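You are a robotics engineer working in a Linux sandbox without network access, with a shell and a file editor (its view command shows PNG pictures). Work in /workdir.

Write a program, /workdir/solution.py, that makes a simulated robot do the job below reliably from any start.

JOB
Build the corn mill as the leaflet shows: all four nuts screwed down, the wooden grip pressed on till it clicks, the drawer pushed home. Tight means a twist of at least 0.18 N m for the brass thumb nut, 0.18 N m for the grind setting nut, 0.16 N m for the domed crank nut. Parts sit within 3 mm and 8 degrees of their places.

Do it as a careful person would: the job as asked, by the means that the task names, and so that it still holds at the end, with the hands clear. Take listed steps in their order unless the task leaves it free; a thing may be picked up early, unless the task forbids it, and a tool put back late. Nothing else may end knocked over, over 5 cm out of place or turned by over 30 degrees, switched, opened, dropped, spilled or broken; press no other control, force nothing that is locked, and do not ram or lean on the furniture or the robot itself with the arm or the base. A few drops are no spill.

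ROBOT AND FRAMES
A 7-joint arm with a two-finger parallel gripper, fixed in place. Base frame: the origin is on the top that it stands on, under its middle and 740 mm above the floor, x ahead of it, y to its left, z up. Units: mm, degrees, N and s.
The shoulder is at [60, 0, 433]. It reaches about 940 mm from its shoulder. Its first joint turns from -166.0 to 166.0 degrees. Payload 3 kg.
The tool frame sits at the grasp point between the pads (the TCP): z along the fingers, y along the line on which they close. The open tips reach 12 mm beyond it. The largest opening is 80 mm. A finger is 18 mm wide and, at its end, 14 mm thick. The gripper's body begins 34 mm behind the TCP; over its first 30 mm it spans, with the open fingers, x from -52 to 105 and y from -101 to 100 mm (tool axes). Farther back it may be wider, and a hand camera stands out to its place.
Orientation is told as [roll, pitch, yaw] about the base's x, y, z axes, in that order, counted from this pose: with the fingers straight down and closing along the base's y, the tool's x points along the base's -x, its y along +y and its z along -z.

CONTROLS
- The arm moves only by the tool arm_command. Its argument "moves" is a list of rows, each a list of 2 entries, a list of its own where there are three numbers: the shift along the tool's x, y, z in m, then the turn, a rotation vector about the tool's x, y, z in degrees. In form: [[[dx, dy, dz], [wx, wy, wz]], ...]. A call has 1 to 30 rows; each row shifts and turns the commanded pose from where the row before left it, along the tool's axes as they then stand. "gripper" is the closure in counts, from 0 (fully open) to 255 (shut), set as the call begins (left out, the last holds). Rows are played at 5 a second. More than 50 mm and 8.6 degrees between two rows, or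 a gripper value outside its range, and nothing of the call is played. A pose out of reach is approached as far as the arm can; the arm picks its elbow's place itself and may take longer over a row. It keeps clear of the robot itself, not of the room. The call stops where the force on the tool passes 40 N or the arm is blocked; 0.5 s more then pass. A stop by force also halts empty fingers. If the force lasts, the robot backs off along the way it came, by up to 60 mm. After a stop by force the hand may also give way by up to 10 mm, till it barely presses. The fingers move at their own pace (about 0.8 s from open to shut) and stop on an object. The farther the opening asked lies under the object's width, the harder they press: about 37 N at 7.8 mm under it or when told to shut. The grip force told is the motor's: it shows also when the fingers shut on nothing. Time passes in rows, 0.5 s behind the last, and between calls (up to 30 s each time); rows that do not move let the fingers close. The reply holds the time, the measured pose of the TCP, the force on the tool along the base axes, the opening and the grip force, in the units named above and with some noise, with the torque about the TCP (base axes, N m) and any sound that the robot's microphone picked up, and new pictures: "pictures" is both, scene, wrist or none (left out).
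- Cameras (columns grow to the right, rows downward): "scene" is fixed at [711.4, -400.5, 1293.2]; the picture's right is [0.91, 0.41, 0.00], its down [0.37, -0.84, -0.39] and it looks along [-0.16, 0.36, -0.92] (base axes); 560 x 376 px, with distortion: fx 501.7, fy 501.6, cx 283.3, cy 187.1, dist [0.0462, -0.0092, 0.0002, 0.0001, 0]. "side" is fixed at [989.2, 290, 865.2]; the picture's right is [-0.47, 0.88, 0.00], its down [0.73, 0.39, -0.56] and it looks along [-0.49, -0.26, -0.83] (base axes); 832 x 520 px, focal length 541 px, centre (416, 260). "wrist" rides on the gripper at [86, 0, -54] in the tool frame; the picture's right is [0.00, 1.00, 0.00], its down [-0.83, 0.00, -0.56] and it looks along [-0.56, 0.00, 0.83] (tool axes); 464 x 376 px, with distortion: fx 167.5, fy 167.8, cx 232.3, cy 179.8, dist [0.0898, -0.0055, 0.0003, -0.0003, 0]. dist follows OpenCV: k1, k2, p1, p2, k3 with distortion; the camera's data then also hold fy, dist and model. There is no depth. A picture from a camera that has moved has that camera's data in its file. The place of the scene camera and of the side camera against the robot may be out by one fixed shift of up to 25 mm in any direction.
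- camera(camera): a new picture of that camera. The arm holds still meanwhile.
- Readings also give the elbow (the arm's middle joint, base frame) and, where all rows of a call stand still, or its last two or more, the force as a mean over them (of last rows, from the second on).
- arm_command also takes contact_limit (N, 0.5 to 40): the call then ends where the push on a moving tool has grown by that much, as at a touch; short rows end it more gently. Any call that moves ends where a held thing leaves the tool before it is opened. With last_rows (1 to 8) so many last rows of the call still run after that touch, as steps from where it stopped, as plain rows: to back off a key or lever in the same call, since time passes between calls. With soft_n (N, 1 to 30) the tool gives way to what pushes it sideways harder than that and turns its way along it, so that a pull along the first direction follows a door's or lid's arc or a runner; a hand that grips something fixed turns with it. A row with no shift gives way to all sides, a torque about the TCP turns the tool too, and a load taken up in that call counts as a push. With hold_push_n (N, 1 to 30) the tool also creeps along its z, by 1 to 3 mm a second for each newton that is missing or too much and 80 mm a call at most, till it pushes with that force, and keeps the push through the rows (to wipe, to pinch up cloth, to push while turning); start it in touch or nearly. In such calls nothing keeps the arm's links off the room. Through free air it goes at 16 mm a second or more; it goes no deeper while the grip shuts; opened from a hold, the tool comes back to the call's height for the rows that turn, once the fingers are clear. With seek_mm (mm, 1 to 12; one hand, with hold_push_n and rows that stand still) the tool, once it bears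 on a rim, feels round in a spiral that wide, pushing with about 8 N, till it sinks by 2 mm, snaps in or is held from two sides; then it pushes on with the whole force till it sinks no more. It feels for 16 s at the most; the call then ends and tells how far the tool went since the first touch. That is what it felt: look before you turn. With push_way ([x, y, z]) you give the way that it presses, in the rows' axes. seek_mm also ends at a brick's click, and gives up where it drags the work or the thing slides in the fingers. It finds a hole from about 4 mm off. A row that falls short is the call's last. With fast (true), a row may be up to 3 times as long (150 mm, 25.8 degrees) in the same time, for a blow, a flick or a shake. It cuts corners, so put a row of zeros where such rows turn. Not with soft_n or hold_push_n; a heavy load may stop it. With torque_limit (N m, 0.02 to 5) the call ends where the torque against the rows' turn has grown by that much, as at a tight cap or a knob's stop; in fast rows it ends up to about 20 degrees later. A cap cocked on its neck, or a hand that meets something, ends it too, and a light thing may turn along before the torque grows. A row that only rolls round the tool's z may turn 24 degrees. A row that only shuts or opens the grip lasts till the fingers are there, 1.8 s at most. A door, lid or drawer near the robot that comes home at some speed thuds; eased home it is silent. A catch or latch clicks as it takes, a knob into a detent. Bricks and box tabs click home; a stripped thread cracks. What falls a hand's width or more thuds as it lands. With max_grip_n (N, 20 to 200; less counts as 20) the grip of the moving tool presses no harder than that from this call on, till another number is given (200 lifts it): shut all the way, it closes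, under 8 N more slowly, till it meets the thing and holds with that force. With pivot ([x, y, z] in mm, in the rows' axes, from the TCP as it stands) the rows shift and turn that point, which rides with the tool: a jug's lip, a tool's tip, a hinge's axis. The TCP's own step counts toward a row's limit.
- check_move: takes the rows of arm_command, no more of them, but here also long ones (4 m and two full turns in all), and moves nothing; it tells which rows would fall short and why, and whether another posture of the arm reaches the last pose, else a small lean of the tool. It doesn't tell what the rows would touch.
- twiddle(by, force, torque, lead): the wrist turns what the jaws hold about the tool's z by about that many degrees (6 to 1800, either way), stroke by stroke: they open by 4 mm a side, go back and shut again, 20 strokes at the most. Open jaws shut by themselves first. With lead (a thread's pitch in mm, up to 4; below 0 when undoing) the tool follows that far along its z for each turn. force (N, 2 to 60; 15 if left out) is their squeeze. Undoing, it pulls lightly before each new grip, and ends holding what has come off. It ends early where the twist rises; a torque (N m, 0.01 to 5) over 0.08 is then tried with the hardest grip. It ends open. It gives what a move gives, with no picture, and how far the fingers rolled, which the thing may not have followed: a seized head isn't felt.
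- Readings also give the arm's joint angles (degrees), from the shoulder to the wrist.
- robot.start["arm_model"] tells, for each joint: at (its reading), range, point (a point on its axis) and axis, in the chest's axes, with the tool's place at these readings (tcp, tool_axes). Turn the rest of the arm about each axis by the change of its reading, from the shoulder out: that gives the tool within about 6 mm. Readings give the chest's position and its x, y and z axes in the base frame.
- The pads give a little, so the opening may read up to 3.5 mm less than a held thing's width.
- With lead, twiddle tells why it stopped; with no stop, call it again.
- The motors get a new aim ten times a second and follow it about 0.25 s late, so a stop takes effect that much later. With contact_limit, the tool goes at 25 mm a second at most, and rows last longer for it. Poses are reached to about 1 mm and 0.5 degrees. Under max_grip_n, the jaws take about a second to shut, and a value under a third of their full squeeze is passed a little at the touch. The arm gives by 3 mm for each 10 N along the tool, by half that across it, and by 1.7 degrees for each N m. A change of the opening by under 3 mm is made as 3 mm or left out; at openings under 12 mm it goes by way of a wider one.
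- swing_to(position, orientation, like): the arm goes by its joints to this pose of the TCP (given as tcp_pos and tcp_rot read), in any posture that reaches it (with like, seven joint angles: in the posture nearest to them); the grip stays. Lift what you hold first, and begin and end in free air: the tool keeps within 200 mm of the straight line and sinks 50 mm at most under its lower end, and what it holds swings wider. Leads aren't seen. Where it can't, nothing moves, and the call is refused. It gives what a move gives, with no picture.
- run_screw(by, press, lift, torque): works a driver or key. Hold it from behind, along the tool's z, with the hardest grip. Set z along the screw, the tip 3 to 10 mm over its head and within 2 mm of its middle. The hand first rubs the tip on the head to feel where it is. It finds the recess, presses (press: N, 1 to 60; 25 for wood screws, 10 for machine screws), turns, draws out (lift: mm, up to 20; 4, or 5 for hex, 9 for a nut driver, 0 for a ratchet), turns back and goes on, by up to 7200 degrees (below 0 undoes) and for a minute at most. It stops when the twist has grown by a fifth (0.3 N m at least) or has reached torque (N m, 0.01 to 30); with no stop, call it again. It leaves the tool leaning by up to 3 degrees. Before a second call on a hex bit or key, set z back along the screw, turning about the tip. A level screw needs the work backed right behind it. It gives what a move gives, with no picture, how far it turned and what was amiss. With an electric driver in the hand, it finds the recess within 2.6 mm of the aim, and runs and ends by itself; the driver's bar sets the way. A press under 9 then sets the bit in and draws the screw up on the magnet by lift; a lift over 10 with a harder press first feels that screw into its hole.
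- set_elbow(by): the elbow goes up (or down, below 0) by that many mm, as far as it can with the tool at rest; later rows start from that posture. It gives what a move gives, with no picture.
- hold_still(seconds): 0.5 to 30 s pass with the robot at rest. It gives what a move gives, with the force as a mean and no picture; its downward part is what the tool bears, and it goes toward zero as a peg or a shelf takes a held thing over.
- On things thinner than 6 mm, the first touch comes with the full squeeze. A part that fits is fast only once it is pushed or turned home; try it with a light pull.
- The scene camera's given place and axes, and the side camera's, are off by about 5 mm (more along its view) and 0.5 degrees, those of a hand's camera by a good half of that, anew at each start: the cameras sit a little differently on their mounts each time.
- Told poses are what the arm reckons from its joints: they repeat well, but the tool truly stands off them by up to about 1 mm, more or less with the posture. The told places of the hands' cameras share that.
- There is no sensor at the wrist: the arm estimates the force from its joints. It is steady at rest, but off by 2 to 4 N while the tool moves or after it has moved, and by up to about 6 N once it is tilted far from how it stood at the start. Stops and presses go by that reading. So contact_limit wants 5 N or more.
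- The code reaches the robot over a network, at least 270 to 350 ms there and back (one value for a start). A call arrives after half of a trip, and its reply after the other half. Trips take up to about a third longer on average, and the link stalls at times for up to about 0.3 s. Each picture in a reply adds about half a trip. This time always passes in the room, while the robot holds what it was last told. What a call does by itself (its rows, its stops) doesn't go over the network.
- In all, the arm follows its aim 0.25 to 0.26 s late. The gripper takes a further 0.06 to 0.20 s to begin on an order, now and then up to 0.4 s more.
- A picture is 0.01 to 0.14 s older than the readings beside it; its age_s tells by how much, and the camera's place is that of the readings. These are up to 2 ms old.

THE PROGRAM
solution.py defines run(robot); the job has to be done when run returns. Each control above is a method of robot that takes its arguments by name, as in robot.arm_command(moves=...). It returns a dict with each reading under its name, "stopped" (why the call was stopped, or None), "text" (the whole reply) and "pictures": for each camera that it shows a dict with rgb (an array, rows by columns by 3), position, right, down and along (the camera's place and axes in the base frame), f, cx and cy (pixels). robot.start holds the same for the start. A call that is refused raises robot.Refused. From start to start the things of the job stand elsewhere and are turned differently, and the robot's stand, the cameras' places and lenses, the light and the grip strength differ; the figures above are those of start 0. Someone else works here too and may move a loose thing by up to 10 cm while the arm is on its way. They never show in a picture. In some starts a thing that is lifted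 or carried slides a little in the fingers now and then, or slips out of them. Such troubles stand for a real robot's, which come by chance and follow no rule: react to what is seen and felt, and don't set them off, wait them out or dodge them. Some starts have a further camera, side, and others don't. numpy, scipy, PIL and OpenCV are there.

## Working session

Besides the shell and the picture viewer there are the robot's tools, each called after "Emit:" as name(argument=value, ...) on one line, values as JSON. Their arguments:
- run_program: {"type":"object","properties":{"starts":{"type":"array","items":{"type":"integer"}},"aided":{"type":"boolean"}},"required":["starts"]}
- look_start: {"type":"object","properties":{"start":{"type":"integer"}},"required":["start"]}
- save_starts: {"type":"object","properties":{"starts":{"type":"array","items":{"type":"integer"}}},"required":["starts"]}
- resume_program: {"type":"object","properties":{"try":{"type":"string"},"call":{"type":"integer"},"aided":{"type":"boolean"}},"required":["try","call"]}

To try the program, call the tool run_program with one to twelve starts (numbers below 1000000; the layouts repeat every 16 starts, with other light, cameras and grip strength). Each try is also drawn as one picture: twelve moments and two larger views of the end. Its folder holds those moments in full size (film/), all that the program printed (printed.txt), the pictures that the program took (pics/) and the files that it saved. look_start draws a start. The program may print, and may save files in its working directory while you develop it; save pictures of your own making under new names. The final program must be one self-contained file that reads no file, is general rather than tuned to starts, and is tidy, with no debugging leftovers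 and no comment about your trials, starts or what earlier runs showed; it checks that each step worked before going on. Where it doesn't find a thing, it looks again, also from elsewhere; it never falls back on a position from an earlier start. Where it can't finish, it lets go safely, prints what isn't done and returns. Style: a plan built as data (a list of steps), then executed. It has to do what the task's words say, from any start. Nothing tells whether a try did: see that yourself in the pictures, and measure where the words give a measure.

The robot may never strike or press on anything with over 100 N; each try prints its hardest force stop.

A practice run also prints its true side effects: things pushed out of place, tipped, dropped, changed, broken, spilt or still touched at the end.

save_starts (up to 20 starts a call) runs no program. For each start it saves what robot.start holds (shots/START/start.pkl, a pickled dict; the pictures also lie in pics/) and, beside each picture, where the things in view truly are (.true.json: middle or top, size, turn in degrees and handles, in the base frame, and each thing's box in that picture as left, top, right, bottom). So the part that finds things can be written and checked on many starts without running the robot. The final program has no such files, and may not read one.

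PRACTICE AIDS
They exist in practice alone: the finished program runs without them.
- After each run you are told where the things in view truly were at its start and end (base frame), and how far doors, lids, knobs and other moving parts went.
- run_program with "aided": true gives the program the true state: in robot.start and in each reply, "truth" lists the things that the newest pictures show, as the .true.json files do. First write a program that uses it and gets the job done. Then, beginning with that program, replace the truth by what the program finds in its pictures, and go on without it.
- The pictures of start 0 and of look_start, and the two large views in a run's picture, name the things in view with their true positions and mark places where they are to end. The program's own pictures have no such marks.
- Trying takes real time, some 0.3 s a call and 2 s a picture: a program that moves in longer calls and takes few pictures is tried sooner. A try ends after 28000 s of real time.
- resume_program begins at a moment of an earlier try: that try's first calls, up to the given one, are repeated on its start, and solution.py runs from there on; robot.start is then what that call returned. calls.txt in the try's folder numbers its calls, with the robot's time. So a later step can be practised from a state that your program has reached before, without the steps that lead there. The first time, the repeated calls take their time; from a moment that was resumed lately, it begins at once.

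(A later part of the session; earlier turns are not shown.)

```bash
cd /workdir && cat src/d_fit.py src/d_gfind.py src/e_arm.py
```

```text
# ---------------------------------------------------------------- fitting outlines to pictures

def fit(views, shape, place, slack, reaches=(4, 3, 2, 2, 1.5, 1.5), others=(), mount=None):
    """Pulls the shape's outline onto the pictures' edges.

    slack gives, for the shape's three shifts and three turns, how far each may be off (0 holds it).
    With a mount, the hand camera's seat is fitted too. Returns the place, the share of the outline
    that lies on edges, and the mount."""
    slack = np.r_[slack, np.zeros(6) if mount is None else (4, 4, 4, 0.6, 0.6, 0.6)]
    free = np.flatnonzero(slack)
    nudges = [twist(np.eye(6)[index % 6] * 1e-3) for index in free]
    start, moved, support = (place, mount), np.zeros(12), 0.0
    for reach in reaches:
        slopes, offsets, clarity = [], [], []
        for view in views:
            if mount is not None:
                view.correct(mount)
            _, points, pixels, normals = view.outline(shape, place, others)
            if len(points) < 8:
                continue
            seen = inverse(view.camera) @ place
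            shifted = [seen @ nudge if index < 6 else inverse(nudge) @ seen for index, nudge in zip(free, nudges)]
            slopes.append(np.array([((view.pixels(apply(matrix, points)) - pixels) * normals).sum(axis=1) * 1e3
                                    for matrix in shifted]).T)
            offset, clear = view.find_edges(pixels, normals, reach)
            offsets.append(offset)
            clarity.append(clear)
        if not slopes:
            return place, 0.0, mount
        slopes, offsets, clarity = np.vstack(slopes), np.hstack(offsets), np.hstack(clarity)
        step, stiffness = np.zeros(len(free)), 1.0 / slack[free] ** 2
        for _ in range(5):
            weight = clarity / (1 + ((offsets - slopes @ step) / (0.35 * reach)) ** 2) ** 2
            step = np.linalg.solve(slopes.T @ (slopes * weight[:, None]) + np.diag(stiffness),
                                   slopes.T @ (weight * offsets) - stiffness * moved[free])
        moved[free] += step
        place = start[0] @ twist(moved[:6])
        mount = None if mount is None else start[1] @ twist(moved[6:])
        support = float(np.mean(clarity * (np.abs(offsets - slopes @ step) < 0.8)))
    return place, support, mount


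def hunt(views, shape, starts, slack, others=(), rounds=3):
    """The best fit from the starts, begun anew close by for as long as that betters it, as (support, place)."""
    best = -1.0, None
    for _ in range(rounds + 1):
        place, support, _ = max((fit(views, shape, start, slack, others=others) for start in starts),
                                key=lambda result: result[1])
        if support < best[0] + 0.015:
            break
        best = support, place
        starts = [place @ twist(sign * step) for step in np.diag(slack) if step.any() for sign in (-1, 1)]
    return best


def hunt_along(views, shape, place, direction, slack, others=()):
    """The best fit at the place or, where that is clearly better, some way off it in that direction."""
    there = hunt(views, shape, [place], slack, others)
    beyond = hunt(views, shape, [pose(*direction * way) @ place for way in (4, 8, 12, 16)], slack, others)
    return there if there[0] + 0.07 > beyond[0] else beyond


# ---------------------------------------------------------------- searching pictures for a part

def likeness(kind, tint):
    return 1 / (1 + (((tint - kind.tint) / kind.tint_spread) ** 2).sum(axis=-1) / 6) ** 2


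def probed(view, kind, place, image):
    """The image's values on the part, where the view shows it."""
    pixels, seen = view.sees(apply(place, [kind.probes]))
    return view.sample(pixels, image)[seen]


def showing(views, kind, place):
    """The views that show the part, the nearest first."""
    views = [view for view in views if view.sees(apply(place, kind.probes))[1].mean() > 0.5]
    return sorted(views, key=lambda view: view.distance(place))


def colour_match(views, kind, place):
    tints = [np.median(probed(view, kind, place, view.tint), axis=0) for view in showing(views, kind, place)]
    return float(likeness(kind, np.median(tints, axis=0))) if tints else 0.0


def newness(views, kind, place):
    changes = [probed(view, kind, place, view.change).mean() for view in showing(views, kind, place)]
    return float(np.sum(changes) / (len(changes) + 0.5))


def standing_out(views, kind, place):
    """How free of edges the pictures are just round the part's outline (0 to 1)."""
    calm = []
    for view in views:
        local = apply(inverse(view.camera) @ place, kind.shape.corners)
        outline = cv2.convexHull(np.int32(view.pixels(local).round()))
        inner, outer = (cv2.polylines(cv2.fillConvexPoly(np.zeros(view.depth.shape, np.uint8), outline, 1),
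                                      [outline], True, 1, width) for width in (4, 10))
        calm.extend(view.calm[(outer > inner) & (view.depth > local[:, 2].min())])
    return float(np.mean(calm)) if calm else 0.0


def best_first(pairs):
    return sorted(pairs, key=lambda pair: -pair[0])


class Search:
    """Looks for parts in a square of the table, in all the given views at once."""

    def __init__(self, views, middle, half, cell=2.0, others=()):
        self.views, self.cell, self.others, self.layers = [view.mask(others) for view in views], cell, others, {}
        self.steps = cell * np.arange(fft.next_fast_len(int(2 * half / cell)))
        self.corner = np.array(middle[:2], float) - self.steps[-1] / 2
        x, y = np.meshgrid(*(2 * [np.linspace(-1, 1, len(self.steps))]))
        self.odds = np.clip(3.7 - 3 * np.hypot(x, y), 0, 1)
        relief = np.zeros(self.odds.shape)
        for shape, place in others:
            points = apply(place, shape.cloud)
            np.maximum.at(relief, self.cell_of(points), points[:, 2])
        self.relief = cv2.dilate(relief, np.ones((2 * int(6 / cell) + 1,) * 2))

    def cell_of(self, points):
        cells = np.round((points[..., :2] - self.corner) / self.cell).astype(int)
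        return tuple(np.clip(cells, 0, len(self.steps) - 1).T[::-1])

    def layer(self, height):
        """The views laid onto a level plane: the edges' doubled angles (as a spectrum), the tints and the change."""
        if height not in self.layers:
            x, y = np.meshgrid(self.corner[0] + self.steps, self.corner[1] + self.steps)
            grid = np.dstack([x, y, 0 * x + height])
            edges, tints, change, weights = 0j * x, 0 * grid, 0 * x, 0 * x + 1e-9
            for view in self.views:
                local, (pixels, seen) = apply(inverse(view.camera), grid), view.sees(grid)
                fineness = np.minimum(view.focal[0] / np.maximum(local[..., 2], 1), 1.0)
                steepness = np.clip((view.camera[2, 3] - height) / np.linalg.norm(local, axis=2), 0, 1)
                weight = seen * (fineness * steepness) ** 2
                flat = view.sample(pixels, np.log(view.image + 25))
                slope = cv2.Sobel(flat, -1, 1, 0) + 1j * cv2.Sobel(flat, -1, 0, 1)
                edges += weight * (slope ** 2).sum(axis=2) / ((np.abs(slope) ** 2).sum(axis=2) + 0.36)
                tints += weight[..., None] * view.sample(pixels, view.tint)
                change += weight * view.sample(pixels, view.change)
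                weights += weight
            self.layers[height] = (fft.fft2(np.complex64(edges / (weights + 0.03))),
                                   np.float32(tints / weights[..., None]), np.float32(change / (weights + 0.03)))
        return self.layers[height]

    def pattern(self, places, values):
        image = np.zeros((len(self.steps),) * 2, np.complex64)
        cells = places / self.cell
        np.add.at(image, (np.round(cells.imag).astype(int), np.round(cells.real).astype(int)), values)
        return np.conj(fft.fft2(image))

    def peaks(self, scores, count):
        rows, columns = np.nonzero((scores == cv2.dilate(scores, np.ones((5, 5)))) & (scores > 0))
        best = np.argsort(-scores[rows, columns])[:count]
        return zip(scores[rows, columns][best], self.corner + self.steps[np.c_[columns, rows][best]])

    def guesses(self, kind, rest, count):
        """Where the outline and the colour of a part that rests that way match best from above, as (score, place)."""
        eye = apply(inverse(rest), FAR * UP)
        points, tangents = kind.shape.edges(eye)
        keep = (np.abs(tangents @ rest[2, :3]) < 0.5) & ~kind.shape.hides(points, eye, -1.0)
        points, tangents, probes = apply(rest, points[keep]), tangents[keep] @ rest[:3, :3].T, apply(rest, kind.probes)
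        places, normals, levels = points[:, :2] @ (1, 1j), tangents[:, :2] @ (1j, -1), 8 * np.round(points[:, 2] / 8)
        _, tints, change = self.layer(8 * np.round(probes[:, 2].mean() / 8))
        colours = fft.fft2(np.float32(likeness(kind, tints) + 1.5 * change))
        odds = self.odds * (np.abs(self.relief - kind.foot(rest)) < 19)
        period = kind.period if abs(rest[2, 2]) > 0.99 else 360
        yaws = np.arange(0, period or 1, np.degrees(min(2.5 * self.cell / np.abs(places).max(), 0.4)))
        peaks, kept = [], []
        for yaw, turn in zip(yaws, np.exp(1j * np.radians(yaws))):
            spectrum = colours * self.pattern(probes[:, :2] @ (1, 1j) * turn, 0.4 / len(probes))
            for level in np.unique(levels):
                mine = levels == level
                spectrum += self.layer(level)[0] * self.pattern(places[mine] * turn,
                                                                (normals[mine] * turn) ** 2 / len(places))
            scores = cv2.GaussianBlur(fft.ifft2(spectrum).real, (0, 0), 0.7) * odds
            peaks += [(score, (spot, yaw)) for score, spot in self.peaks(scores, count)]
        for score, (spot, yaw) in best_first(peaks):
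            if len(kept) < count and all(np.abs(spot - other).max() > 12 or abs(wrap(yaw - turn, period or 360)) >= 40
                                         for other, turn in kept):
                kept.append((spot, yaw))
                yield score, pose(*spot, 0, yaw) @ rest

    def weigh(self, kind, place, slack):
        """Fits a guess to the nearest views that show it; returns its merit and its place."""
        views = showing(self.views, kind, place)[:4]
        if not views:
            return 0.0, place
        scale = max(1.0, views[0].focal[0] / views[0].distance(place))
        place, support, _ = fit(views, kind.shape, place, slack, np.array([4, 3, 2, 1.5]) * scale, self.others)
        looks = (0.3 + 0.7 * colour_match(views, kind, place)) * standing_out(views, kind, place)
        witnesses = (len(views) / min(len(self.views), 4)) ** 0.3
        return support * looks * witnesses * self.odds[self.cell_of(place[:3, 3])], place

    def find(self, kind, count):
        """(merit, place) pairs for a part that stands as it was laid out, the best first."""
        guesses = self.guesses(kind, pose(z=kind.laid_out), count)
        return best_first(self.weigh(kind, place, kind.slack(6)) for _, place in guesses)

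    def find_stray(self, kind, count, propped=()):
        """(merit, place) pairs for a part that may lie in any way, on the table or on the mill."""
        rests = [rest for floor in STOREYS if floor < self.relief.max() + 19 for rest in kind.rests(floor, propped)]
        guesses = best_first(guess for rest in rests for guess in self.guesses(kind, rest, count))
        return best_first(self.weigh(kind, place, kind.slack(5, 5, 10)) for _, place in guesses[:30])


# ---------------------------------------------------------------- the arm

SHOULDER = np.array([60.0, 0.0])
CROSSING_HEIGHT = 260.0


class Trouble(Exception):
    """Something did not go as it should."""


def hand(point, yaw, pitch=0.0, roll=0.0):
    """The tool's pose with the fingers down. At yaw 0 they close along y and the camera looks towards +x."""
    return pose(*point, yaw, pitch, roll) @ DOWN


def raised(matrix, height):
    return pose(z=height) @ matrix


def backed(tool, way):
    return tool @ pose(z=-way)


def tilt(tool):
    return lean(tool @ DOWN)


def bearing(point):
    return np.degrees(np.arctan2(point[1] - SHOULDER[1], point[0] - SHOULDER[0]))


def to_polar(tool):
    """Distance and bearing from the shoulder, height, the wrist's turn, and the tilt as a rotation vector."""
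    azimuth = bearing(tool[:3, 3])
    turn = Rotation.from_matrix((pose(yaw=-azimuth) @ tool @ DOWN)[:3, :3])
    _, _, z, w = turn.as_quat()
    spin = wrap(np.degrees(2 * np.arctan2(z, w)) - 60) + 60
    leaning = (turn * Rotation.from_euler("z", -spin, degrees=True)).as_rotvec(degrees=True)
    return np.array([np.linalg.norm(tool[:2, 3] - SHOULDER), azimuth, tool[2, 3], spin, *leaning[:2]])


def from_polar(polar):
    distance, azimuth, height, spin, tilt_x, tilt_y = polar
    return pose(*SHOULDER, 0, azimuth) @ twist([distance, 0, height, tilt_x, tilt_y, 0]) @ pose(yaw=spin) @ DOWN


def strain(tool):
    """How awkward a pose is for the arm: by its tilt, and by how far the wrist is out, turned and folded."""
    radius, _, height, spin, _, lean_in = to_polar(tool)
    distance, spin = abs(np.linalg.norm(backed(tool, 210)[:2, 3] - SHOULDER) - 480), abs(spin - 45)
    fold = 0.19 * (300 - radius) - 1.85 * lean_in - 0.2 * height + 13
    return tilt(tool) + 0.02 * distance + max(distance - 280, 0) + 0.03 * spin + max(spin - 140, 0) + 3 * max(fold, 0)


def line_path(start, end, step=30.0, turn=7.0):
    """Poses along the straight line, one for each row."""
    rotation = untwist(inverse(start) @ end)[3:]
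    shift = end[:3, 3] - start[:3, 3]
    count = int(np.ceil(max(np.linalg.norm(shift) / step, np.linalg.norm(rotation) / turn, 1e-6)))
    return [pose(*shift * share) @ start @ twist(np.r_[0, 0, 0, rotation * share])
            for share in np.arange(1, count + 1) / count]


def arc_path(start, end, step=42.0, turn=7.5):
    """Poses on a way round the robot's foot, with the wrist turning the way that its joint allows."""
    a, b = to_polar(start), to_polar(end)
    change = b - a
    length = np.linalg.norm([change[0], np.radians(change[1]) * max(a[0], b[0]), change[2]])
    angle = np.linalg.norm([change[1] + change[3], *change[4:]]) + 0.3 * abs(change[1])
    count = int(np.ceil(max(length / step, angle / turn, 1e-6)))
    return [from_polar(a + change * share) for share in np.arange(1, count + 1) / count]


def above(tool):
    """The pose over the given one from which the hand can cross the table."""
    polar = to_polar(tool)
    polar[0], polar[2] = np.clip(polar[0], 330, 700), max(polar[2], CROSSING_HEIGHT)
    return from_polar(polar)


def route(start, end):
    return line_path(start, above(start)) + arc_path(above(start), above(end)) + line_path(above(end), end)


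def rows_of(start, path):
    """The rows for a path, and the pose that they end at. The robot takes shifts in whole tenths of a mm."""
    rows = []
    for end in path:
        step = untwist(inverse(start) @ end)
        shift, turn = step[:3].round(1), step[3:].round(2)
        rows.append([(shift / 1000).tolist(), turn.tolist()])
        start = start @ twist(np.r_[shift, turn])
    return rows, start


def nearest_on(path, tool):
    fine = [between for a, b in zip(path, path[1:]) for between in line_path(a, b, 0.1)]
    return min(fine, key=lambda between: np.linalg.norm(between[:3, 3] - tool[:3, 3]))


def closure(opening):
    return int(round(255 * (1 - opening / 80)))


class Arm:
    """Keeps track of the commanded pose (aim) and the measured one (tool)."""

    def __init__(self, robot):
        self.robot, self.snapped = robot, False
        self.read(robot.start)
        self.aim = self.tool

    def read(self, reply):
        self.reply = reply
        roll, pitch, yaw = reply["tcp_rot"]
        self.tool = hand(reply["tcp_pos"], yaw, pitch, roll)
        self.opening = reply["gripper_width"]
        self.snapped |= "snap" in str(reply.get("heard"))

    def call(self, control, **arguments):
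        """Runs a control that moves the arm in its own way."""
        self.read(getattr(self.robot, control)(**arguments))
        self.aim = self.tool
        return self.reply

    def follow(self, path, **options):
        """Plays the poses as rows; tells whether the arm got through them."""
        for first in range(0, len(path), 30):
            piece = path[first:first + 30]
            start, (rows, self.aim) = self.aim, rows_of(self.aim, piece)
            self.read(self.robot.arm_command(moves=rows, **options))
            if self.reply["stopped"] or "out of reach" in self.reply["text"]:
                on_line = "on the row's line" in self.reply["text"]
                self.aim = nearest_on([start, *piece], self.tool) if on_line else self.tool
                return False
        if "hold_push_n" in options or "soft_n" in options:
            self.aim = self.tool
        return True

    def line(self, end, step=30.0, turn=7.0, rest=0, **options):
        return self.follow(line_path(self.aim, end, step, turn) + [end] * rest, **options)

    def move(self, path, tolerance=10.0, **options):
        """Follows a path through free air and comes to rest at its end."""
        if not self.follow(path + path[-1:], **options):
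            if self.reply["stopped"] or np.linalg.norm(untwist(inverse(self.tool) @ path[-1])) > tolerance:
                raise Trouble(f"the arm did not get there ({self.reply['stopped'] or 'out of reach'})")
        note("landed", (self.tool[:3, 3] - path[-1][:3, 3]).round(1), change(path[-1], self.tool)[3:])
        self.aim = self.tool

    def go(self, end, **options):
        self.move(line_path(self.aim, end), **options)

    def travel(self, end, **options):
        self.move(route(self.aim, end), **options)

    def reaches(self, *paths):
        """Whether the arm could follow the paths, one after the other."""
        share = 30 // len(paths)
        rows, _ = rows_of(self.aim, [tool for path in paths for tool in path[::-len(path) // share][::-1]])
        try:
            return "every row is in reach" in self.robot.check_move(moves=rows)["text"]
        except self.robot.Refused:
            return False

    def unwind(self, anyway=False):
        """Gives the arm a plain posture again where its upper arm or its forearm has come to be twisted."""
        if anyway or (np.abs(self.reply["joint angles"])[[2, 4]] > (60, 90)).any():
            azimuth = bearing(self.aim[:3, 3])
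            plain = from_polar([540, azimuth, 380, 45, 0, 0])
            self.go(above(self.aim), tolerance=FAR)
            self.move(arc_path(self.aim, plain), tolerance=FAR)
            if self.tool[2, 3] < 170:
                raise Trouble("the arm cannot come up")
            self.call("set_elbow", by=120)
            self.call("swing_to", position=plain[:3, 3].tolist(), orientation=[0, 0, azimuth + 45],
                      like=[azimuth, 0, 0, 125, 0, 35, -45])

    def jaws(self, opening):
        self.follow([self.aim], gripper=closure(opening))

    def rolling(self, angle, lead):
        """A path that waits for the jaws, then rolls about the tool's axis as a screw of that lead does."""
        shares = np.linspace(0, 1, int(np.ceil(abs(angle) / 23.5)) + 1)
        return [self.aim @ pose(z=lead * angle * share / 360, yaw=angle * share) for share in shares]
```

```bash
cd /workdir && cat src/f_bench.py src/g_hold.py
```

```text
# ---------------------------------------------------------------- what is known of the table

KIT = (HOPPER, DRAWER, CRANK, CONE, RING, GRIND_NUT, GRIP, THUMB_NUT, THUMB_NUT, SPRING, DOMED_NUT)


@dataclass(eq=False)
class Part:
    kind: Kind
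    place: np.ndarray
    fitted: bool = False
    lost: bool = False  # whether its place is only a guess
    stray: bool = False  # whether it has left the place where it was laid out
    views: list = field(default_factory=list)  # the close views of it as it lies now

    @property
    def middle(self):
        return pose(*apply(self.place, self.kind.middle))


def overlap(a, b):
    """Whether the two parts would take up the same room."""
    return any(one.kind.shape.way_out(one.place, apply(other.place, other.kind.probes), UP, 2.0) > 0
               for one, other in ((a, b), (b, a)))


def share_out(kinds, found):
    """Gives each of the kinds a spot of its own from the (merit, part) pairs, with the most merit in all."""
    spots, table = [], {}
    for merit, part in best_first(found):
        spot = next((spot for spot in spots if overlap(spot, part)), part)
        if spot is part:
            spots.append(part)
        table.setdefault((part.kind, spot), (merit, part))
    merits = np.reshape([table.get((kind, spot), [0])[0] for kind in kinds for spot in spots], (len(kinds), len(spots)))
    pairs = [(kinds[row], spots[column]) for row, column in zip(*linear_sum_assignment(merits, maximize=True))]
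    return [table[pair] for pair in pairs if pair in table]


def spots_between(parts):
    """Bare places on the kit's boards: half way between two parts, and clear of the pegs and rests under them."""
    pairs = [(a.middle, b.middle) for a, b in combinations(parts, 2) if 70 < gap(a.middle, b.middle) < 190]
    spots = [pose(*(a[:2, 3] + b[:2, 3]) / 2, BOARD) for a, b in pairs]
    return [spot for spot in spots
            if all(gap(spot, part.middle) > (32 if part.kind.laid_out == BOARD else 80) for part in parts)]


class Bench:
    """The mill, the leaflet and the parts, as the cameras have shown them."""

    def __init__(self, arm):
        self.arm, self.mount = arm, np.eye(4)
        self.mill, self.parts, self.first_views, self.spots = None, [], [], []

    def others(self, *but):
        return [(part.kind.shape, part.place) for part in self.parts if part not in but and not part.lost]

    def look(self):
        picture = self.arm.robot.camera(camera="wrist")["pictures"]["wrist"]
        return View(picture, self.arm.tool, self.arm.opening).correct(self.mount)

    def look_from(self, tool):
        self.arm.move(arc_path(self.arm.aim, tool), tolerance=FAR, gripper=0)
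        return self.look()

    def find_mill(self):
        """Picks the mill out of the fixed cameras' pictures, and makes sure of it from above."""
        pictures = self.arm.robot.start["pictures"]
        guesses = [guess for name in ("scene", "side") if name in pictures
                   for guess in Search([View(pictures[name])], (350, -150), 750, 5.0).find(BODY, count=6)]
        for _, guess in best_first(guesses)[:6]:
            self.arm.travel(above(hand([*guess[:2, 3], 320], bearing(guess[:2, 3]))), gripper=0)
            found = Search([self.look()], guess[:2, 3], 250, 3.0).find(BODY, count=4)
            note("mill", [round(merit, 2) for merit, _ in found])
            if found and found[0][0] > 0.13:
                return found[0][1]
        raise Trouble("the mill's body is not to be seen")

    def survey(self):
        """Finds the mill, tunes the hand camera on it from four sides, and finds the rest."""
        guess = self.find_mill()
        outward = heading(guess) + 180 * (abs(wrap(heading(guess) - bearing(guess[:2, 3]))) > 90)
        views = [self.look_from(hand([*guess[:2, 3], 225], outward + turn)) for turn in (-90, 0, 85, 165)]
        fits = [fit(views, BODY.shape, guess @ pose(yaw=turn), (5, 5, 0, 0, 0, 3),
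                    (8, 8, 6, 6, 4, 4, 3, 2, 2, 1.5, 1.5), mount=np.eye(4)) for turn in (0, 180)]
        place, support, self.mount = max(fits, key=lambda result: result[1])
        note("calibration", show(place), [round(result[1], 2) for result in fits], untwist(self.mount).round(2))
        if support < 0.3:
            raise Trouble("the mill's body does not look as it should")
        self.mill = Part(BODY, place, fitted=True)
        self.parts = [self.mill]
        views = [view.correct(self.mount) for view in views]
        self.find_leaflet(views)
        views += self.side_views(150, 0)
        self.take_stock(views)
        laid_out = [part for part in self.parts if part.kind in KIT and not part.lost]
        self.first_views = [view.mask([(part.kind.shape, part.place) for part in laid_out]) for view in views]
        self.spots = spots_between(laid_out)

    def side_views(self, x, turn):
        """Pictures of the table from that far out on both sides of the mill."""
        sides = sorted(apply(self.mill.place, [[(x, -10, 230), (x, -110, 230)], [(-x, -110, 230), (-x, -10, 230)]]),
                       key=lambda points: np.linalg.norm(points[0, :2]))
        return [self.look_from(hand(point, bearing(point) + spin + turn))
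                for points, spin in zip(sides, (180, 0)) for point in points]

    def find_leaflet(self, views):
        for merit, place in Search(views, self.mill.place[:2, 3], 480, 5.0, self.others()).find(LEAFLET, count=8):
            if (inverse(place) @ self.mill.place)[1, 3] > 0:
                place = place @ pose(yaw=180)
            note("leaflet", round(merit, 2), show(inverse(self.mill.place) @ place))
            if merit > 0.17:
                self.parts.append(Part(LEAFLET, place))
                return

    def take_stock(self, views):
        """Finds the parts of the kit in the views; those that do not show count as lost."""
        missing = list(KIT)
        for least in (0.3, 0.24):
            search = Search(views, self.mill.place[:2, 3], 500, 2.0, self.others())
            found = [(merit, Part(kind, place)) for kind in dict.fromkeys(missing)
                     for merit, place in search.find(kind, count=4 if kind.period else 12)]
            found = [pair for pair in found if not any(overlap(pair[1], other) for other in self.parts)]
            for merit, part in share_out(missing, found):
                if merit > least:
                    note("found", part.kind.name, round(merit, 2), versus(part))
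                    missing.remove(part.kind)
                    self.parts.append(part)
        self.parts += [Part(kind, self.mill.place, lost=True) for kind in missing]

    def cloud(self, near, *but, reach=300):
        """Points on the things round a place."""
        points = np.vstack([apply(place, shape.cloud) for shape, place in self.others(*but)])
        return points[np.linalg.norm(points[:, :2] - near[:2, 3], axis=1) < reach]

    def close_views(self, part):
        """Pictures of a part from three sides, from as low as the hand can turn over it however it lies."""
        arm, polar = self.arm, to_polar(hand(part.middle[:3, 3] + max(part.kind.size / 2 + 30, 55) * UP, 0))
        polar[0] = np.clip(polar[0], 290, 730)
        tools = [from_polar(np.r_[polar[:3], spin, 0, 0]) for spin in np.linspace(-60, 160, 17)]
        points = self.cloud(part.middle)
        rise = max(rise_over(hand_bodies(tool, 80), points) for tool in tools)
        tools = [raised(tool, rise) for tool in tools[::8 if to_polar(arm.aim)[3] < 50 else -8]]
        if gap(arm.aim, tools[0]) > 5 or tilt(arm.aim) > 5 or arm.aim[2, 3] < tools[0][2, 3] - 5:
            arm.travel(tools[0], tolerance=FAR)
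        return [self.look_from(tool) for tool in tools]

    def make_out(self, part):
        """Works out from a part's close views how it lies near its place; returns (support, place)."""
        kind, others = part.kind, self.others(part)
        search = Search(part.views, part.middle[:2, 3], 45 + kind.size, 1.5, others)
        found = search.find_stray(kind, 3, propped=(25, 55)) + [search.weigh(kind, part.place, kind.slack(5, 5, 10))]
        found, fits = best_first(found), []
        for merit, start in found[:5]:
            if merit >= 0.6 * found[0][0]:
                support, place = hunt(part.views, kind.shape, [start], kind.slack(3, 3, 10, 6), others, 2)
                lies_flat = any(abs(lean(place) - lean(rest)) < 8 for rest in kind.rests(0)[1:])
                fits.append((support + 0.05 * lies_flat, support, kind.face_up(place)))
        place = best_first(fits)[0][2]
        starts = [kind.upright(place, floor) for floor in {*FLOORS, kind.laid_out} if abs(floor - kind.foot(place)) < 10]
        if starts:
            support, place = hunt(part.views, kind.shape, starts, kind.slack(3), others)
            fits.append((support + 0.08, support, place))
        _, support, place = best_first(fits)[0]
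        note("make out", kind.name, round(found[0][0], 2), [(round(f[1], 2), round(lean(f[2]))) for f in fits], "col", round(colour_match(part.views, kind, place), 2), show(place), versus(Part(kind, place)))
        return support * (colour_match(part.views, kind, place) > 0.1), place

    def examine(self, part):
        """Looks closely at where a part is thought to be; tells whether it is there."""
        part.lost = part.stray = True
        part.views = self.close_views(part)
        support, place = self.make_out(part)
        if support > 0.45:
            part.place, part.lost = place, False
        return not part.lost

    def rummage(self, part):
        """Looks for a lost part where the table has changed since the survey, and then from other places."""
        kind, tried = part.kind, []
        for sweep in (None, (120, -40), (170, 20)):
            self.arm.go(above(self.arm.aim), tolerance=FAR)
            views = (self.side_views(*sweep) if sweep else
                     [self.look_from(view.tool).compare(view) for view in self.first_views])
            found = Search(views, self.mill.place[:2, 3], 500, 2.0, self.others()).find_stray(kind, 8)
            found = [((merit + 0.15) * (0.2 + newness(views, kind, place)), Part(kind, place)) for merit, place in found]
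            note("rummage", [(round(m, 2), p.middle[:3, 3].round().tolist()) for m, p in best_first(found)[:6]])
            allowed = len(tried) + 4
            for _, guess in best_first(found):
                if len(tried) < allowed and all(gap(guess.middle, other) > 30 for other in tried):
                    tried.append(guess.middle)
                    part.place = guess.place
                    if self.examine(part):
                        return
        raise Trouble(f"the {kind.name} is not to be seen")

    def loose(self, kind):
        """A part of that kind that is not fitted yet: one that has gone astray, or the one nearest to the mill."""
        part = min((part for part in self.parts if part.kind is kind and not part.fitted),
                   key=lambda part: (not part.stray, part.lost, gap(part.place, self.mill.place)))
        if part.lost:
            self.rummage(part)
        return part

    def sight(self, part):
        """Measures a loose part once more as the hand comes near it."""
        kind, others = part.kind, self.others(part)
        view = self.look()
        part.views.append(view)
        slack = kind.slack(4) if lean(part.place) < 0.01 else kind.slack(2, 2, 4)
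        _, place = hunt(part.views, kind.shape, [part.place], slack, others)
        support, _ = hunt([view], kind.shape, [place], kind.slack(1, turn=1), others, 0)
        note("sight", kind.name, round(support, 2), change(part.place, place), versus(Part(kind, place)))
        if support < (0.25 if part.stray else 0.4):
            part.lost = part.stray = True
            raise Trouble(f"the {kind.name} is no longer where it was")
        part.place = place

    def sight_mill(self, view, turn=1.0):
        """Follows the mill, with all that is on it, to where the view shows it; a small change counts by half."""
        others, was = self.others(self.mill), self.mill.place
        place, support, _ = fit([view], BODY.shape, was, BODY.slack(2, turn=turn), others=others)
        note("sight mill", round(support, 2), change(was, place), versus(Part(BODY, place)))
        if support < 0.3:
            guesses = [guess for merit, guess in Search([view], was[:2, 3], 250, 3.0).find(BODY, 4) if merit > 0.13]
            starts = [pose(*guess[:2, 3], 0, heading(was) + wrap(heading(guess) - heading(was), 180))
                      for guess in guesses[:1]]
            if starts and np.abs(untwist(inverse(was) @ starts[0])).max() > (0 if turn else 8):
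                support, place = hunt([view], BODY.shape, starts, BODY.slack(4, turn=2), others)
                note("mill anew", round(support, 2), change(was, place), versus(Part(BODY, place)))
        if support >= 0.3:
            step = untwist(inverse(was) @ place)
            shift = was @ twist(step * (0.5 if np.linalg.norm(step * (1, 1, 0, 0, 0, 2)) < 4.5 else 1)) @ inverse(was)
            for part in self.parts:
                if part.fitted:
                    part.place = shift @ part.place

    def look_over(self, place):
        """Looks down at a place on the mill with the hand empty, and measures the mill anew."""
        arm = self.arm
        yaw = bearing(place[:3, 3]) + to_polar(arm.aim)[3]
        arm.travel(hand([*place[:2, 3], 245], yaw) @ pose(x=70), tolerance=60, gripper=0)
        view = self.look()
        self.sight_mill(view)
        return view


# ---------------------------------------------------------------- ways to hold the parts

PITCHES = (0, 15, -15, 30, -30, 42, 52)
CARRY_HEIGHT = 66.0  # clears all that stands loose on the table
LEEWAY = 16.0
STAND_OFF = 70.0


@dataclass(frozen=True, eq=False)
class Hold:
    tool: np.ndarray  # the tool's pose in the part's frame
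    width: float  # what the jaws read when they hold it
    cant: float = 0.0  # how far the hand leans across a wall, which the part follows as the jaws shut
    margin: float = 3.0  # how much room the hand leaves round itself
    give: float = 3.0  # how far the jaws' reading may be off the width

    @property
    def opening(self):
        return round(self.width + 7 + 2 * self.margin)

    def grasp(self, place):
        return place @ self.tool @ pose(roll=self.cant)


def holds_across(width, height, x=0.0, yaws=range(0, 360, 30)):
    """Holds that take a part between the jaws, with the finger tips just above its foot at the lowest."""
    def lowest(pitch):
        return 1.5 + 12.5 * np.cos(np.radians(pitch)) + 9.5 * np.sin(np.radians(abs(pitch)))
    return [Hold(hand((x, 0, max(height, lowest(pitch))), yaw, pitch), width) for yaw in yaws for pitch in PITCHES]


HOLDS = {
    DRAWER: [Hold(hand((side * 41.2, 20, 39), 90), 4.5, cant)
             for side in (-1, 1) for cant in (0, -8, 8, -14, 14, -20, 20, -28, 28)],
    SPRING: holds_across(17, 0),
    RING: holds_across(52, 24, yaws=range(30, 360, 60)),
    CONE: holds_across(17, 52),
    HOPPER: [Hold(pose(yaw=turn) @ hand((44.6, 0, 43), yaw), 3.0) for turn in range(0, 360, 30) for yaw in (90, 270)],
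    THUMB_NUT: holds_across(24.5, 16),
    GRIND_NUT: holds_across(40, 0),
    CRANK: holds_across(13.5, 0, 24, (0, 180)),
    DOMED_NUT: holds_across(23, 0),
    GRIP: holds_across(27.5, 28),
}
WAIST_HEIGHTS = {SPRING: 8, CONE: 42, THUMB_NUT: 11, GRIND_NUT: 9.5, DOMED_NUT: 10, GRIP: 25}
CORES = {kind: [(0, 0, height)] for kind, height in WAIST_HEIGHTS.items()} | {
    RING: [(0, 0, 12)], CONE: [(0, 0, 25), (0, 0, 45)], CRANK: [(x, 0, 5.4) for x in range(0, 105, 26)]}
SLANTS = np.array([hand((0, 0, 0), 0, pitch, roll) for pitch in range(-48, 61, 3) for roll in (0, -14, 14, -28, 28)])


def waists(part):
    """Frames in a part along whose y axis the jaws can shut on it, with its widths there."""
    if part.kind is RING:
        return [(pose(z=12, yaw=yaw), 52 if yaw % 60 else 59) for yaw in range(0, 360, 30)]
    if part.kind is CRANK:
        return [(pose(x, 0, 5.4, roll=roll), 8 if roll % 180 else 13.5) for x in (50, 30, 75) for roll in range(0, 360, 90)]
    level = np.degrees(np.arctan2(part.place[2, 1], part.place[2, 0]))
    return [(pose(z=WAIST_HEIGHTS[part.kind], yaw=level + yaw), HOLDS[part.kind][0].width)
            for yaw in range(0, 360, 15) if part.kind in WAIST_HEIGHTS]


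def most_upright(kind, hold):
    """How the hand sets a part down as upright as the floor lets it, as (cost, the tool's pose over the floor)."""
    ups, held = SLANTS[:, 2, :3], inverse(hold.tool)
    palm, tips, foot = (-(points @ ups.T).min(axis=0) for points in
                        (PALM.corners, fingers(hold.opening).corners, apply(held, kind.shape.corners)))
    heights = np.max([palm + 3.1, tips + 1, foot], axis=0)
    cosines = np.abs(ups @ held[:3, 2]) if kind.two_faced else ups @ held[:3, 2]
    leans, tilts = np.degrees(np.arccos(np.clip([cosines, -ups[:, 2]], -1, 1)))
    costs = 6 * np.maximum(leans, 5) + tilts + (heights - foot) ** 2
    return costs.min(), raised(SLANTS[costs.argmin()], heights[costs.argmin()])


def off_floor(tool, width, part):
    """The tool's pose, raised as far as the open fingers need to clear what the part lies on."""
    tips = apply(tool, fingers(round(width + 13)).corners)[:, 2].min()
    return raised(tool, max(part.kind.foot(part.place) + 2 - tips, 0))


def tip_holds(part):
    """(cost, hold, pose over the floor) triples that take a part with the finger tips and stand it up."""
    for (frame, width), pitch in product(waists(part), range(0, 360, 4)):
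        tool = backed(part.place @ frame @ pose(pitch=pitch), 5)
        if tilt(tool) < 58 and abs(tool[2, 1]) < 0.45:
            hold = Hold(inverse(part.place) @ off_floor(tool, width, part), width)
            cost, slant = most_upright(part.kind, hold)
            yield cost + strain(tool), hold, slant


def rough_holds(part):
    """Triples like those of tip_holds that only get a part out of a tight corner, as it lies and from any side."""
    points = apply(part.place, part.kind.shape.cloud)
    for centre, yaw, aside in product(apply(part.place, CORES[part.kind]), range(0, 360, 10), (0, -6, 6)):
        frame = pose(*centre, yaw) @ pose(x=aside)
        local = apply(inverse(frame), points)
        span = local[np.abs(local[:, 0]) < 12, 1]
        width, middle = np.ptp(span), (span.min() + span.max()) / 2
        for pitch in range(-24, 57, 8) if width < HOLDS[part.kind][0].width + 14 else ():
            tool = off_floor(backed(frame @ hand((0, middle, 0), 0, pitch), 7), width, part)
            hold = Hold(inverse(part.place) @ tool, width, margin=0.5, give=width - 5)
            slant = pose(*-centre[:2], -part.kind.foot(part.place)) @ tool
            yield 4 * abs(aside) + 2 * width + strain(tool), hold, slant


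def way_out(tool, opening, points, direction, margin=3.0):
    """How far the hand must go in that direction to be clear of the points."""
    return max(PALM.way_out(tool, points, direction, margin), fingers(opening).way_out(tool, points, direction, margin / 3))


def can_enter(tool, opening, points, margin=3.0):
    """Whether the hand can come down to its stand-off, and go in from there."""
    return (apply(tool, PALM.corners)[:, 2].min() > BOARD + margin
            and way_out(tool, opening, points, -tool[:3, 2], margin) == 0
            and way_out(backed(tool, STAND_OFF), opening, points, UP) == 0)


def hand_bodies(tool, opening):
    return [(PALM, tool), (fingers(opening), tool)]


def rise_over(bodies, points):
    """How far the bodies must rise to clear the points with leeway."""
    return max(shape.way_out(place, points, UP, LEEWAY) for shape, place in bodies)


def carry_path(start, end, opening, kind, held, points):
    """The way that takes a held part from one pose to just over another, no higher than it need be."""
    path, heights = [start, *arc_path(start, end, 10, 2.5)], []
    for tool in path:
        tool = raised(tool, CARRY_HEIGHT - kind.foot(tool @ held))
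        heights.append(tool[2, 3] + rise_over([*hand_bodies(tool, opening), (kind.shape, tool @ held)], points))
    heights[0] = max(heights[0], start[2, 3])
    heights = np.minimum(np.maximum.accumulate(heights), np.maximum.accumulate(heights[::-1])[::-1])
    apart = np.abs(np.subtract.outer(*2 * [np.arange(len(path))]))
    heights = (heights - 20 * np.maximum(apart - 1, 0)).max(axis=1)
    path = [raised(tool, height - tool[2, 3]) for tool, height in zip(path, heights)]
    return line_path(start, path[0], 40) + thinned(path)


def thinned(path):
    """The poses of a fine path that make long rows."""
    kept = path[:1]
    for tool, following in zip(path, path[1:]):
        step = untwist(inverse(kept[-1]) @ following)
        if np.linalg.norm(step[:3]) > 46 or np.linalg.norm(step[3:]) > 8:
            kept.append(tool)
    return kept[1:] + path[-1:]
```

```bash
cd /workdir && cat src/h_job.py
```

```text
# ---------------------------------------------------------------- handling parts

def easiest_first(options):
    return sorted(options, key=lambda option: option[0])


def spread_out(options, count=16):
    """The first options whose holds differ from each other by 10 degrees or more."""
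    kept = []
    for option in options:
        if all(np.linalg.norm(untwist(inverse(other[1].tool) @ option[1].tool)[3:]) > 10 for other in kept):
            kept.append(option)
        if len(kept) == count:
            break
    return kept


class Job:
    """The robot at its work: takes parts, brings them to the mill and lets them go.

    A target is the pose at which a part is to be let go, in the mill's frame."""

    def __init__(self, robot):
        self.arm = Arm(robot)
        self.bench = Bench(self.arm)
        self.part = self.hold = self.held = self.source = None
        self.misses = []  # the grasps that have failed

    def on_mill(self, place):
        return self.bench.mill.place @ place

    def from_mill(self, place):
        return inverse(self.bench.mill.place) @ place

    def tool_for(self, target):
        return self.on_mill(target) @ inverse(self.held)

    def held_place(self):
        return self.from_mill(self.arm.tool @ self.held)

    def is_holding(self):
        return self.part is not None and self.arm.opening > 0.5 * self.hold.width

    def fitted_at(self, step):
        parts = [part for part in self.bench.parts if part.kind is step.kind and part.fitted]
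        return min(parts, key=lambda part: gap(part.place, self.on_mill(step.seat)))

    def ways_to_seat(self, part, step):
        """(cost, hold, target) options with room for the hand, both where the part lies and at its seat."""
        round_part, round_seat = (self.bench.cloud(place, part) for place in (part.place, self.on_mill(step.seat)))
        options, falls = [], {}
        for hold in HOLDS[part.kind]:
            grasp, ways = hold.grasp(part.place), []
            for turn in np.arange(0, 360, part.kind.period or 30) if can_enter(grasp, hold.opening, round_part) else ():
                seat = step.seat @ pose(yaw=turn)
                tool = self.on_mill(seat) @ hold.tool
                key = (tool.round(1) + 0.0).tobytes()
                if key not in falls:
                    falls[key] = way_out(tool, hold.opening, round_seat, UP)
                if falls[key] <= step.fall:
                    cost = strain(grasp) + strain(tool) + step.fall_cost * falls[key]
                    ways.append((cost, hold, raised(seat, falls[key])))
            options += easiest_first(ways)[:2]
        return options

    def ways_to_bare_spot(self, part, holds):
        """(cost, hold, target) options that bring a part to a bare spot by one of the holds."""
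        kind, points, options = part.kind, self.bench.cloud(part.place, part, reach=FAR), []
        fitting = ((cost, hold, slant) for cost, hold, slant in easiest_first(holds)
                   if can_enter(hold.grasp(part.place), hold.opening, points, hold.margin))
        for cost, hold, slant in spread_out(fitting):
            tools = sorted((spot @ pose(yaw=yaw) @ slant for spot in self.bench.spots for yaw in range(0, 360, 45)),
                           key=strain)
            free = (tool for tool in tools if kind.shape.way_out(tool @ inverse(hold.tool), points, UP, 8) == 0
                    and can_enter(tool, hold.opening, points))
            options += [(cost + strain(tool), hold, self.from_mill(tool @ inverse(hold.tool))) for tool in islice(free, 3)]
        return options

    def misses_like(self, grasp):
        return sum(gap(grasp, miss) < 15 and abs(grasp[:3, 1] @ miss[:3, 1]) > 0.8 for miss in self.misses)

    def choose(self, part, options):
        """The hold and the target of the easiest option within the arm's reach, if need be with no room to spare."""
        arm, points, barred = self.arm, self.bench.cloud(part.place, part, reach=FAR), set()
        options = [(cost + 80 * self.misses_like(hold.grasp(part.place)), hold, target) for cost, hold, target in options]
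        for spare, (cost, hold, target) in product((14, 0), easiest_first(options)):
            grasp, end = hold.grasp(part.place), self.on_mill(target) @ hold.tool
            near, inwards = backed(grasp, STAND_OFF), pose(*-spare * unit(grasp[:2, 3]))
            lift = [grasp, raised(grasp, 18), raised(backed(grasp, STAND_OFF / 2), 9), near]
            way_in = route(arm.aim, near), [backed(grasp, -4), lift[1], *(inwards @ lift), near]
            if (hold, spare) in barred or not arm.reaches(*way_in):
                barred.add((hold, spare))
                continue
            if arm.reaches(*way_in, carry_path(near, end, hold.opening, part.kind, inverse(hold.tool), points), [end]):
                note("hold", len(options), len(barred), round(cost), to_polar(grasp).round(), hold.cant, "to", to_polar(end).round(), show(target))
                return hold, target
        return None

    def take(self, part, hold):
        arm, bench = self.arm, self.bench
        part.views = part.views[:3 * part.stray]
        for go, way in ((arm.travel, STAND_OFF), (arm.go, 32)):
            go(backed(hold.grasp(part.place), way), gripper=closure(hold.opening))
            bench.sight(part)
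        if part.stray and not part.kind.period:
            _, place = bench.make_out(part)
            if abs(lean(place) - lean(part.place)) > 30:
                part.place, part.views = place, part.views[::-1]
                raise Trouble(f"the {part.kind.name} lies otherwise than it seemed to")
        grasp = hold.grasp(part.place)
        arm.line(grasp, 4, rest=1, contact_limit=8)
        if np.linalg.norm(arm.tool[:3, 3] - grasp[:3, 3]) < 4:
            arm.jaws(0)
        if abs(arm.opening - hold.width) > hold.give:
            arm.jaws(hold.opening)
            self.misses.append(grasp)
            part.lost = part.stray = True
            raise Trouble(f"the jaws did not get hold of the {part.kind.name}")
        self.part, self.hold, arm.snapped = part, replace(hold, width=arm.opening), False
        self.held = inverse(arm.tool @ pose(roll=-hold.cant)) @ part.place
        self.held[1, 3] = inverse(hold.tool)[1, 3]
        self.source = self.held_place()
        note("held", arm.opening, change(inverse(hold.tool), self.held))
        if way_out(grasp, hold.opening, bench.cloud(grasp, part), UP) < 5:
            arm.line(raised(arm.aim, 18), 6, rest=1)
        arm.line(backed(grasp, STAND_OFF), 15, rest=1)

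    def fetch(self, step):
        """Takes a part for the step, after standing it up where it lies badly; returns its target."""
        for _ in range(5):
            part = self.bench.loose(step.kind)
            self.arm.unwind()
            is_ready = lean(part.place) < (35 if part.kind.period >= 180 else 8)
            choice = is_ready and self.choose(part, self.ways_to_seat(part, step))
            if choice:
                self.take(part, choice[0])
                return choice[1]
            choice = part.kind in CORES and (self.choose(part, self.ways_to_bare_spot(part, tip_holds(part)))
                                             or self.choose(part, self.ways_to_bare_spot(part, rough_holds(part))))
            if not choice:
                break
            self.take(part, choice[0])
            self.set_down(choice[1])
        part.lost = part.stray = True
        raise Trouble(f"the hand cannot get at the {part.kind.name}")

    def carry(self, target):
        """Brings the held part to just over the target."""
        arm, part = self.arm, self.part
        points = self.bench.cloud(part.place, part, reach=FAR)
        path = carry_path(arm.aim, self.tool_for(target), self.hold.opening, part.kind, self.held, points)
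        probe(self, path)
        if self.is_holding() and not arm.follow(path + path[-1:]) and not arm.reply["stopped"]:
            arm.unwind(anyway=True)
            arm.travel(path[-1])
        arm.aim = arm.tool
        if gap(arm.tool, path[-1]) > 10:
            raise Trouble(f"the {part.kind.name} {'did not get there' if self.is_holding() else 'slipped out'}")

    def sight_held(self):
        """Measures the mill, and how the part sits in the fingers, which it may have slid down in."""
        part, kind = self.part, self.part.kind
        part.place = self.arm.tool @ self.held
        view = self.bench.look()
        slack = kind.slack(2, 2, 3, 2) if kind.period >= 180 else kind.slack(0.3, 2, 0, 0.3)
        support, place = hunt_along([view], kind.shape, part.place, -UP, slack)
        note("in hand", round(support, 2), change(part.place, place), versus(part), versus(Part(part.kind, place)))
        if support > 0.35:
            part.place, self.held = place, inverse(self.arm.tool) @ place
        self.bench.sight_mill(view, turn=0)

    def align(self, target):
        """Brings the held part right over the target, at the height that the hand has."""
        self.sight_held()
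        tool = self.tool_for(target)
        self.arm.move(line_path(self.arm.aim, raised(tool, self.arm.aim[2, 3] - tool[2, 3]), 4, 2))

    def lower(self, height):
        """Lowers the held part till it bears or has that height; tells whether it has."""
        if self.is_holding():
            self.arm.line(raised(self.arm.aim, min(height - self.held_place()[2, 3], 0)), 2, contact_limit=6)
        note("lower", show(self.held_place()), versus(Part(self.part.kind, self.arm.tool @ self.held)))
        return self.held_place()[2, 3] < height + 3 or not self.is_holding()

    def let_go(self):
        arm, part, self.part = self.arm, self.part, None
        part.place, part.views = arm.tool @ self.held, []
        arm.jaws(self.hold.opening)
        arm.go(backed(arm.aim, STAND_OFF), tolerance=40)
        return part

    def set_down(self, target):
        """Sets the held part down off the mill, and sees how it comes to lie."""
        self.carry(target)
        tool = self.tool_for(target)
        self.arm.go(raised(tool, 20))
        self.arm.line(tool, 2, contact_limit=6)
        self.bench.examine(self.let_go())

    def recover(self):
        """Frees the hand after trouble, and brings it up clear of everything."""
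        arm = self.arm
        arm.follow([arm.aim] * 3)
        if self.is_holding():
            self.set_down(self.source)
        elif self.part is not None:
            self.part.lost = self.part.stray = True
            self.part = None
        elif arm.tool[2, 3] < CROSSING_HEIGHT - 40:
            arm.line(backed(arm.aim, STAND_OFF), 5, contact_limit=15)
        arm.go(above(arm.aim), tolerance=FAR)
        arm.unwind()
        if self.bench.mill:
            self.bench.look_over(self.bench.mill.place)

    def withdraw(self):
        """Leaves the hand empty and well above the work; a part still in it is first lowered till it bears."""
        if self.is_holding():
            self.lower(0)
            self.let_go()
        self.arm.go(raised(above(self.arm.aim), 60), tolerance=FAR)

    def sits(self, part, seat, axis=UP, least=0.33):
        """Looks at a part on the mill, in doubt from more sides; tells whether it is all the way on its seat."""
        bench = self.bench
        part.place = self.on_mill(seat)
        views = [bench.look_over(part.place)]
        part.place = self.on_mill(seat)
        slack = np.r_[0.5 + 1.5 * np.abs(axis @ seat[:3, :3]), 1, 1, 1 if part.kind.period else 0]
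        for needed in (0.45, least):
            support, place = hunt_along(views, part.kind.shape, part.place, bench.mill.place[:3, :3] @ axis, slack,
                                        bench.others(part))
            off = untwist(inverse(part.place) @ place)
            note("seat", part.kind.name, round(support, 2), off.round(1), versus(part))
            if support > needed and np.linalg.norm(off[:3]) < 3 and np.linalg.norm(off[3:]) < 7:
                return True
            if len(views) == 1:
                views += bench.close_views(part)
        return False
```

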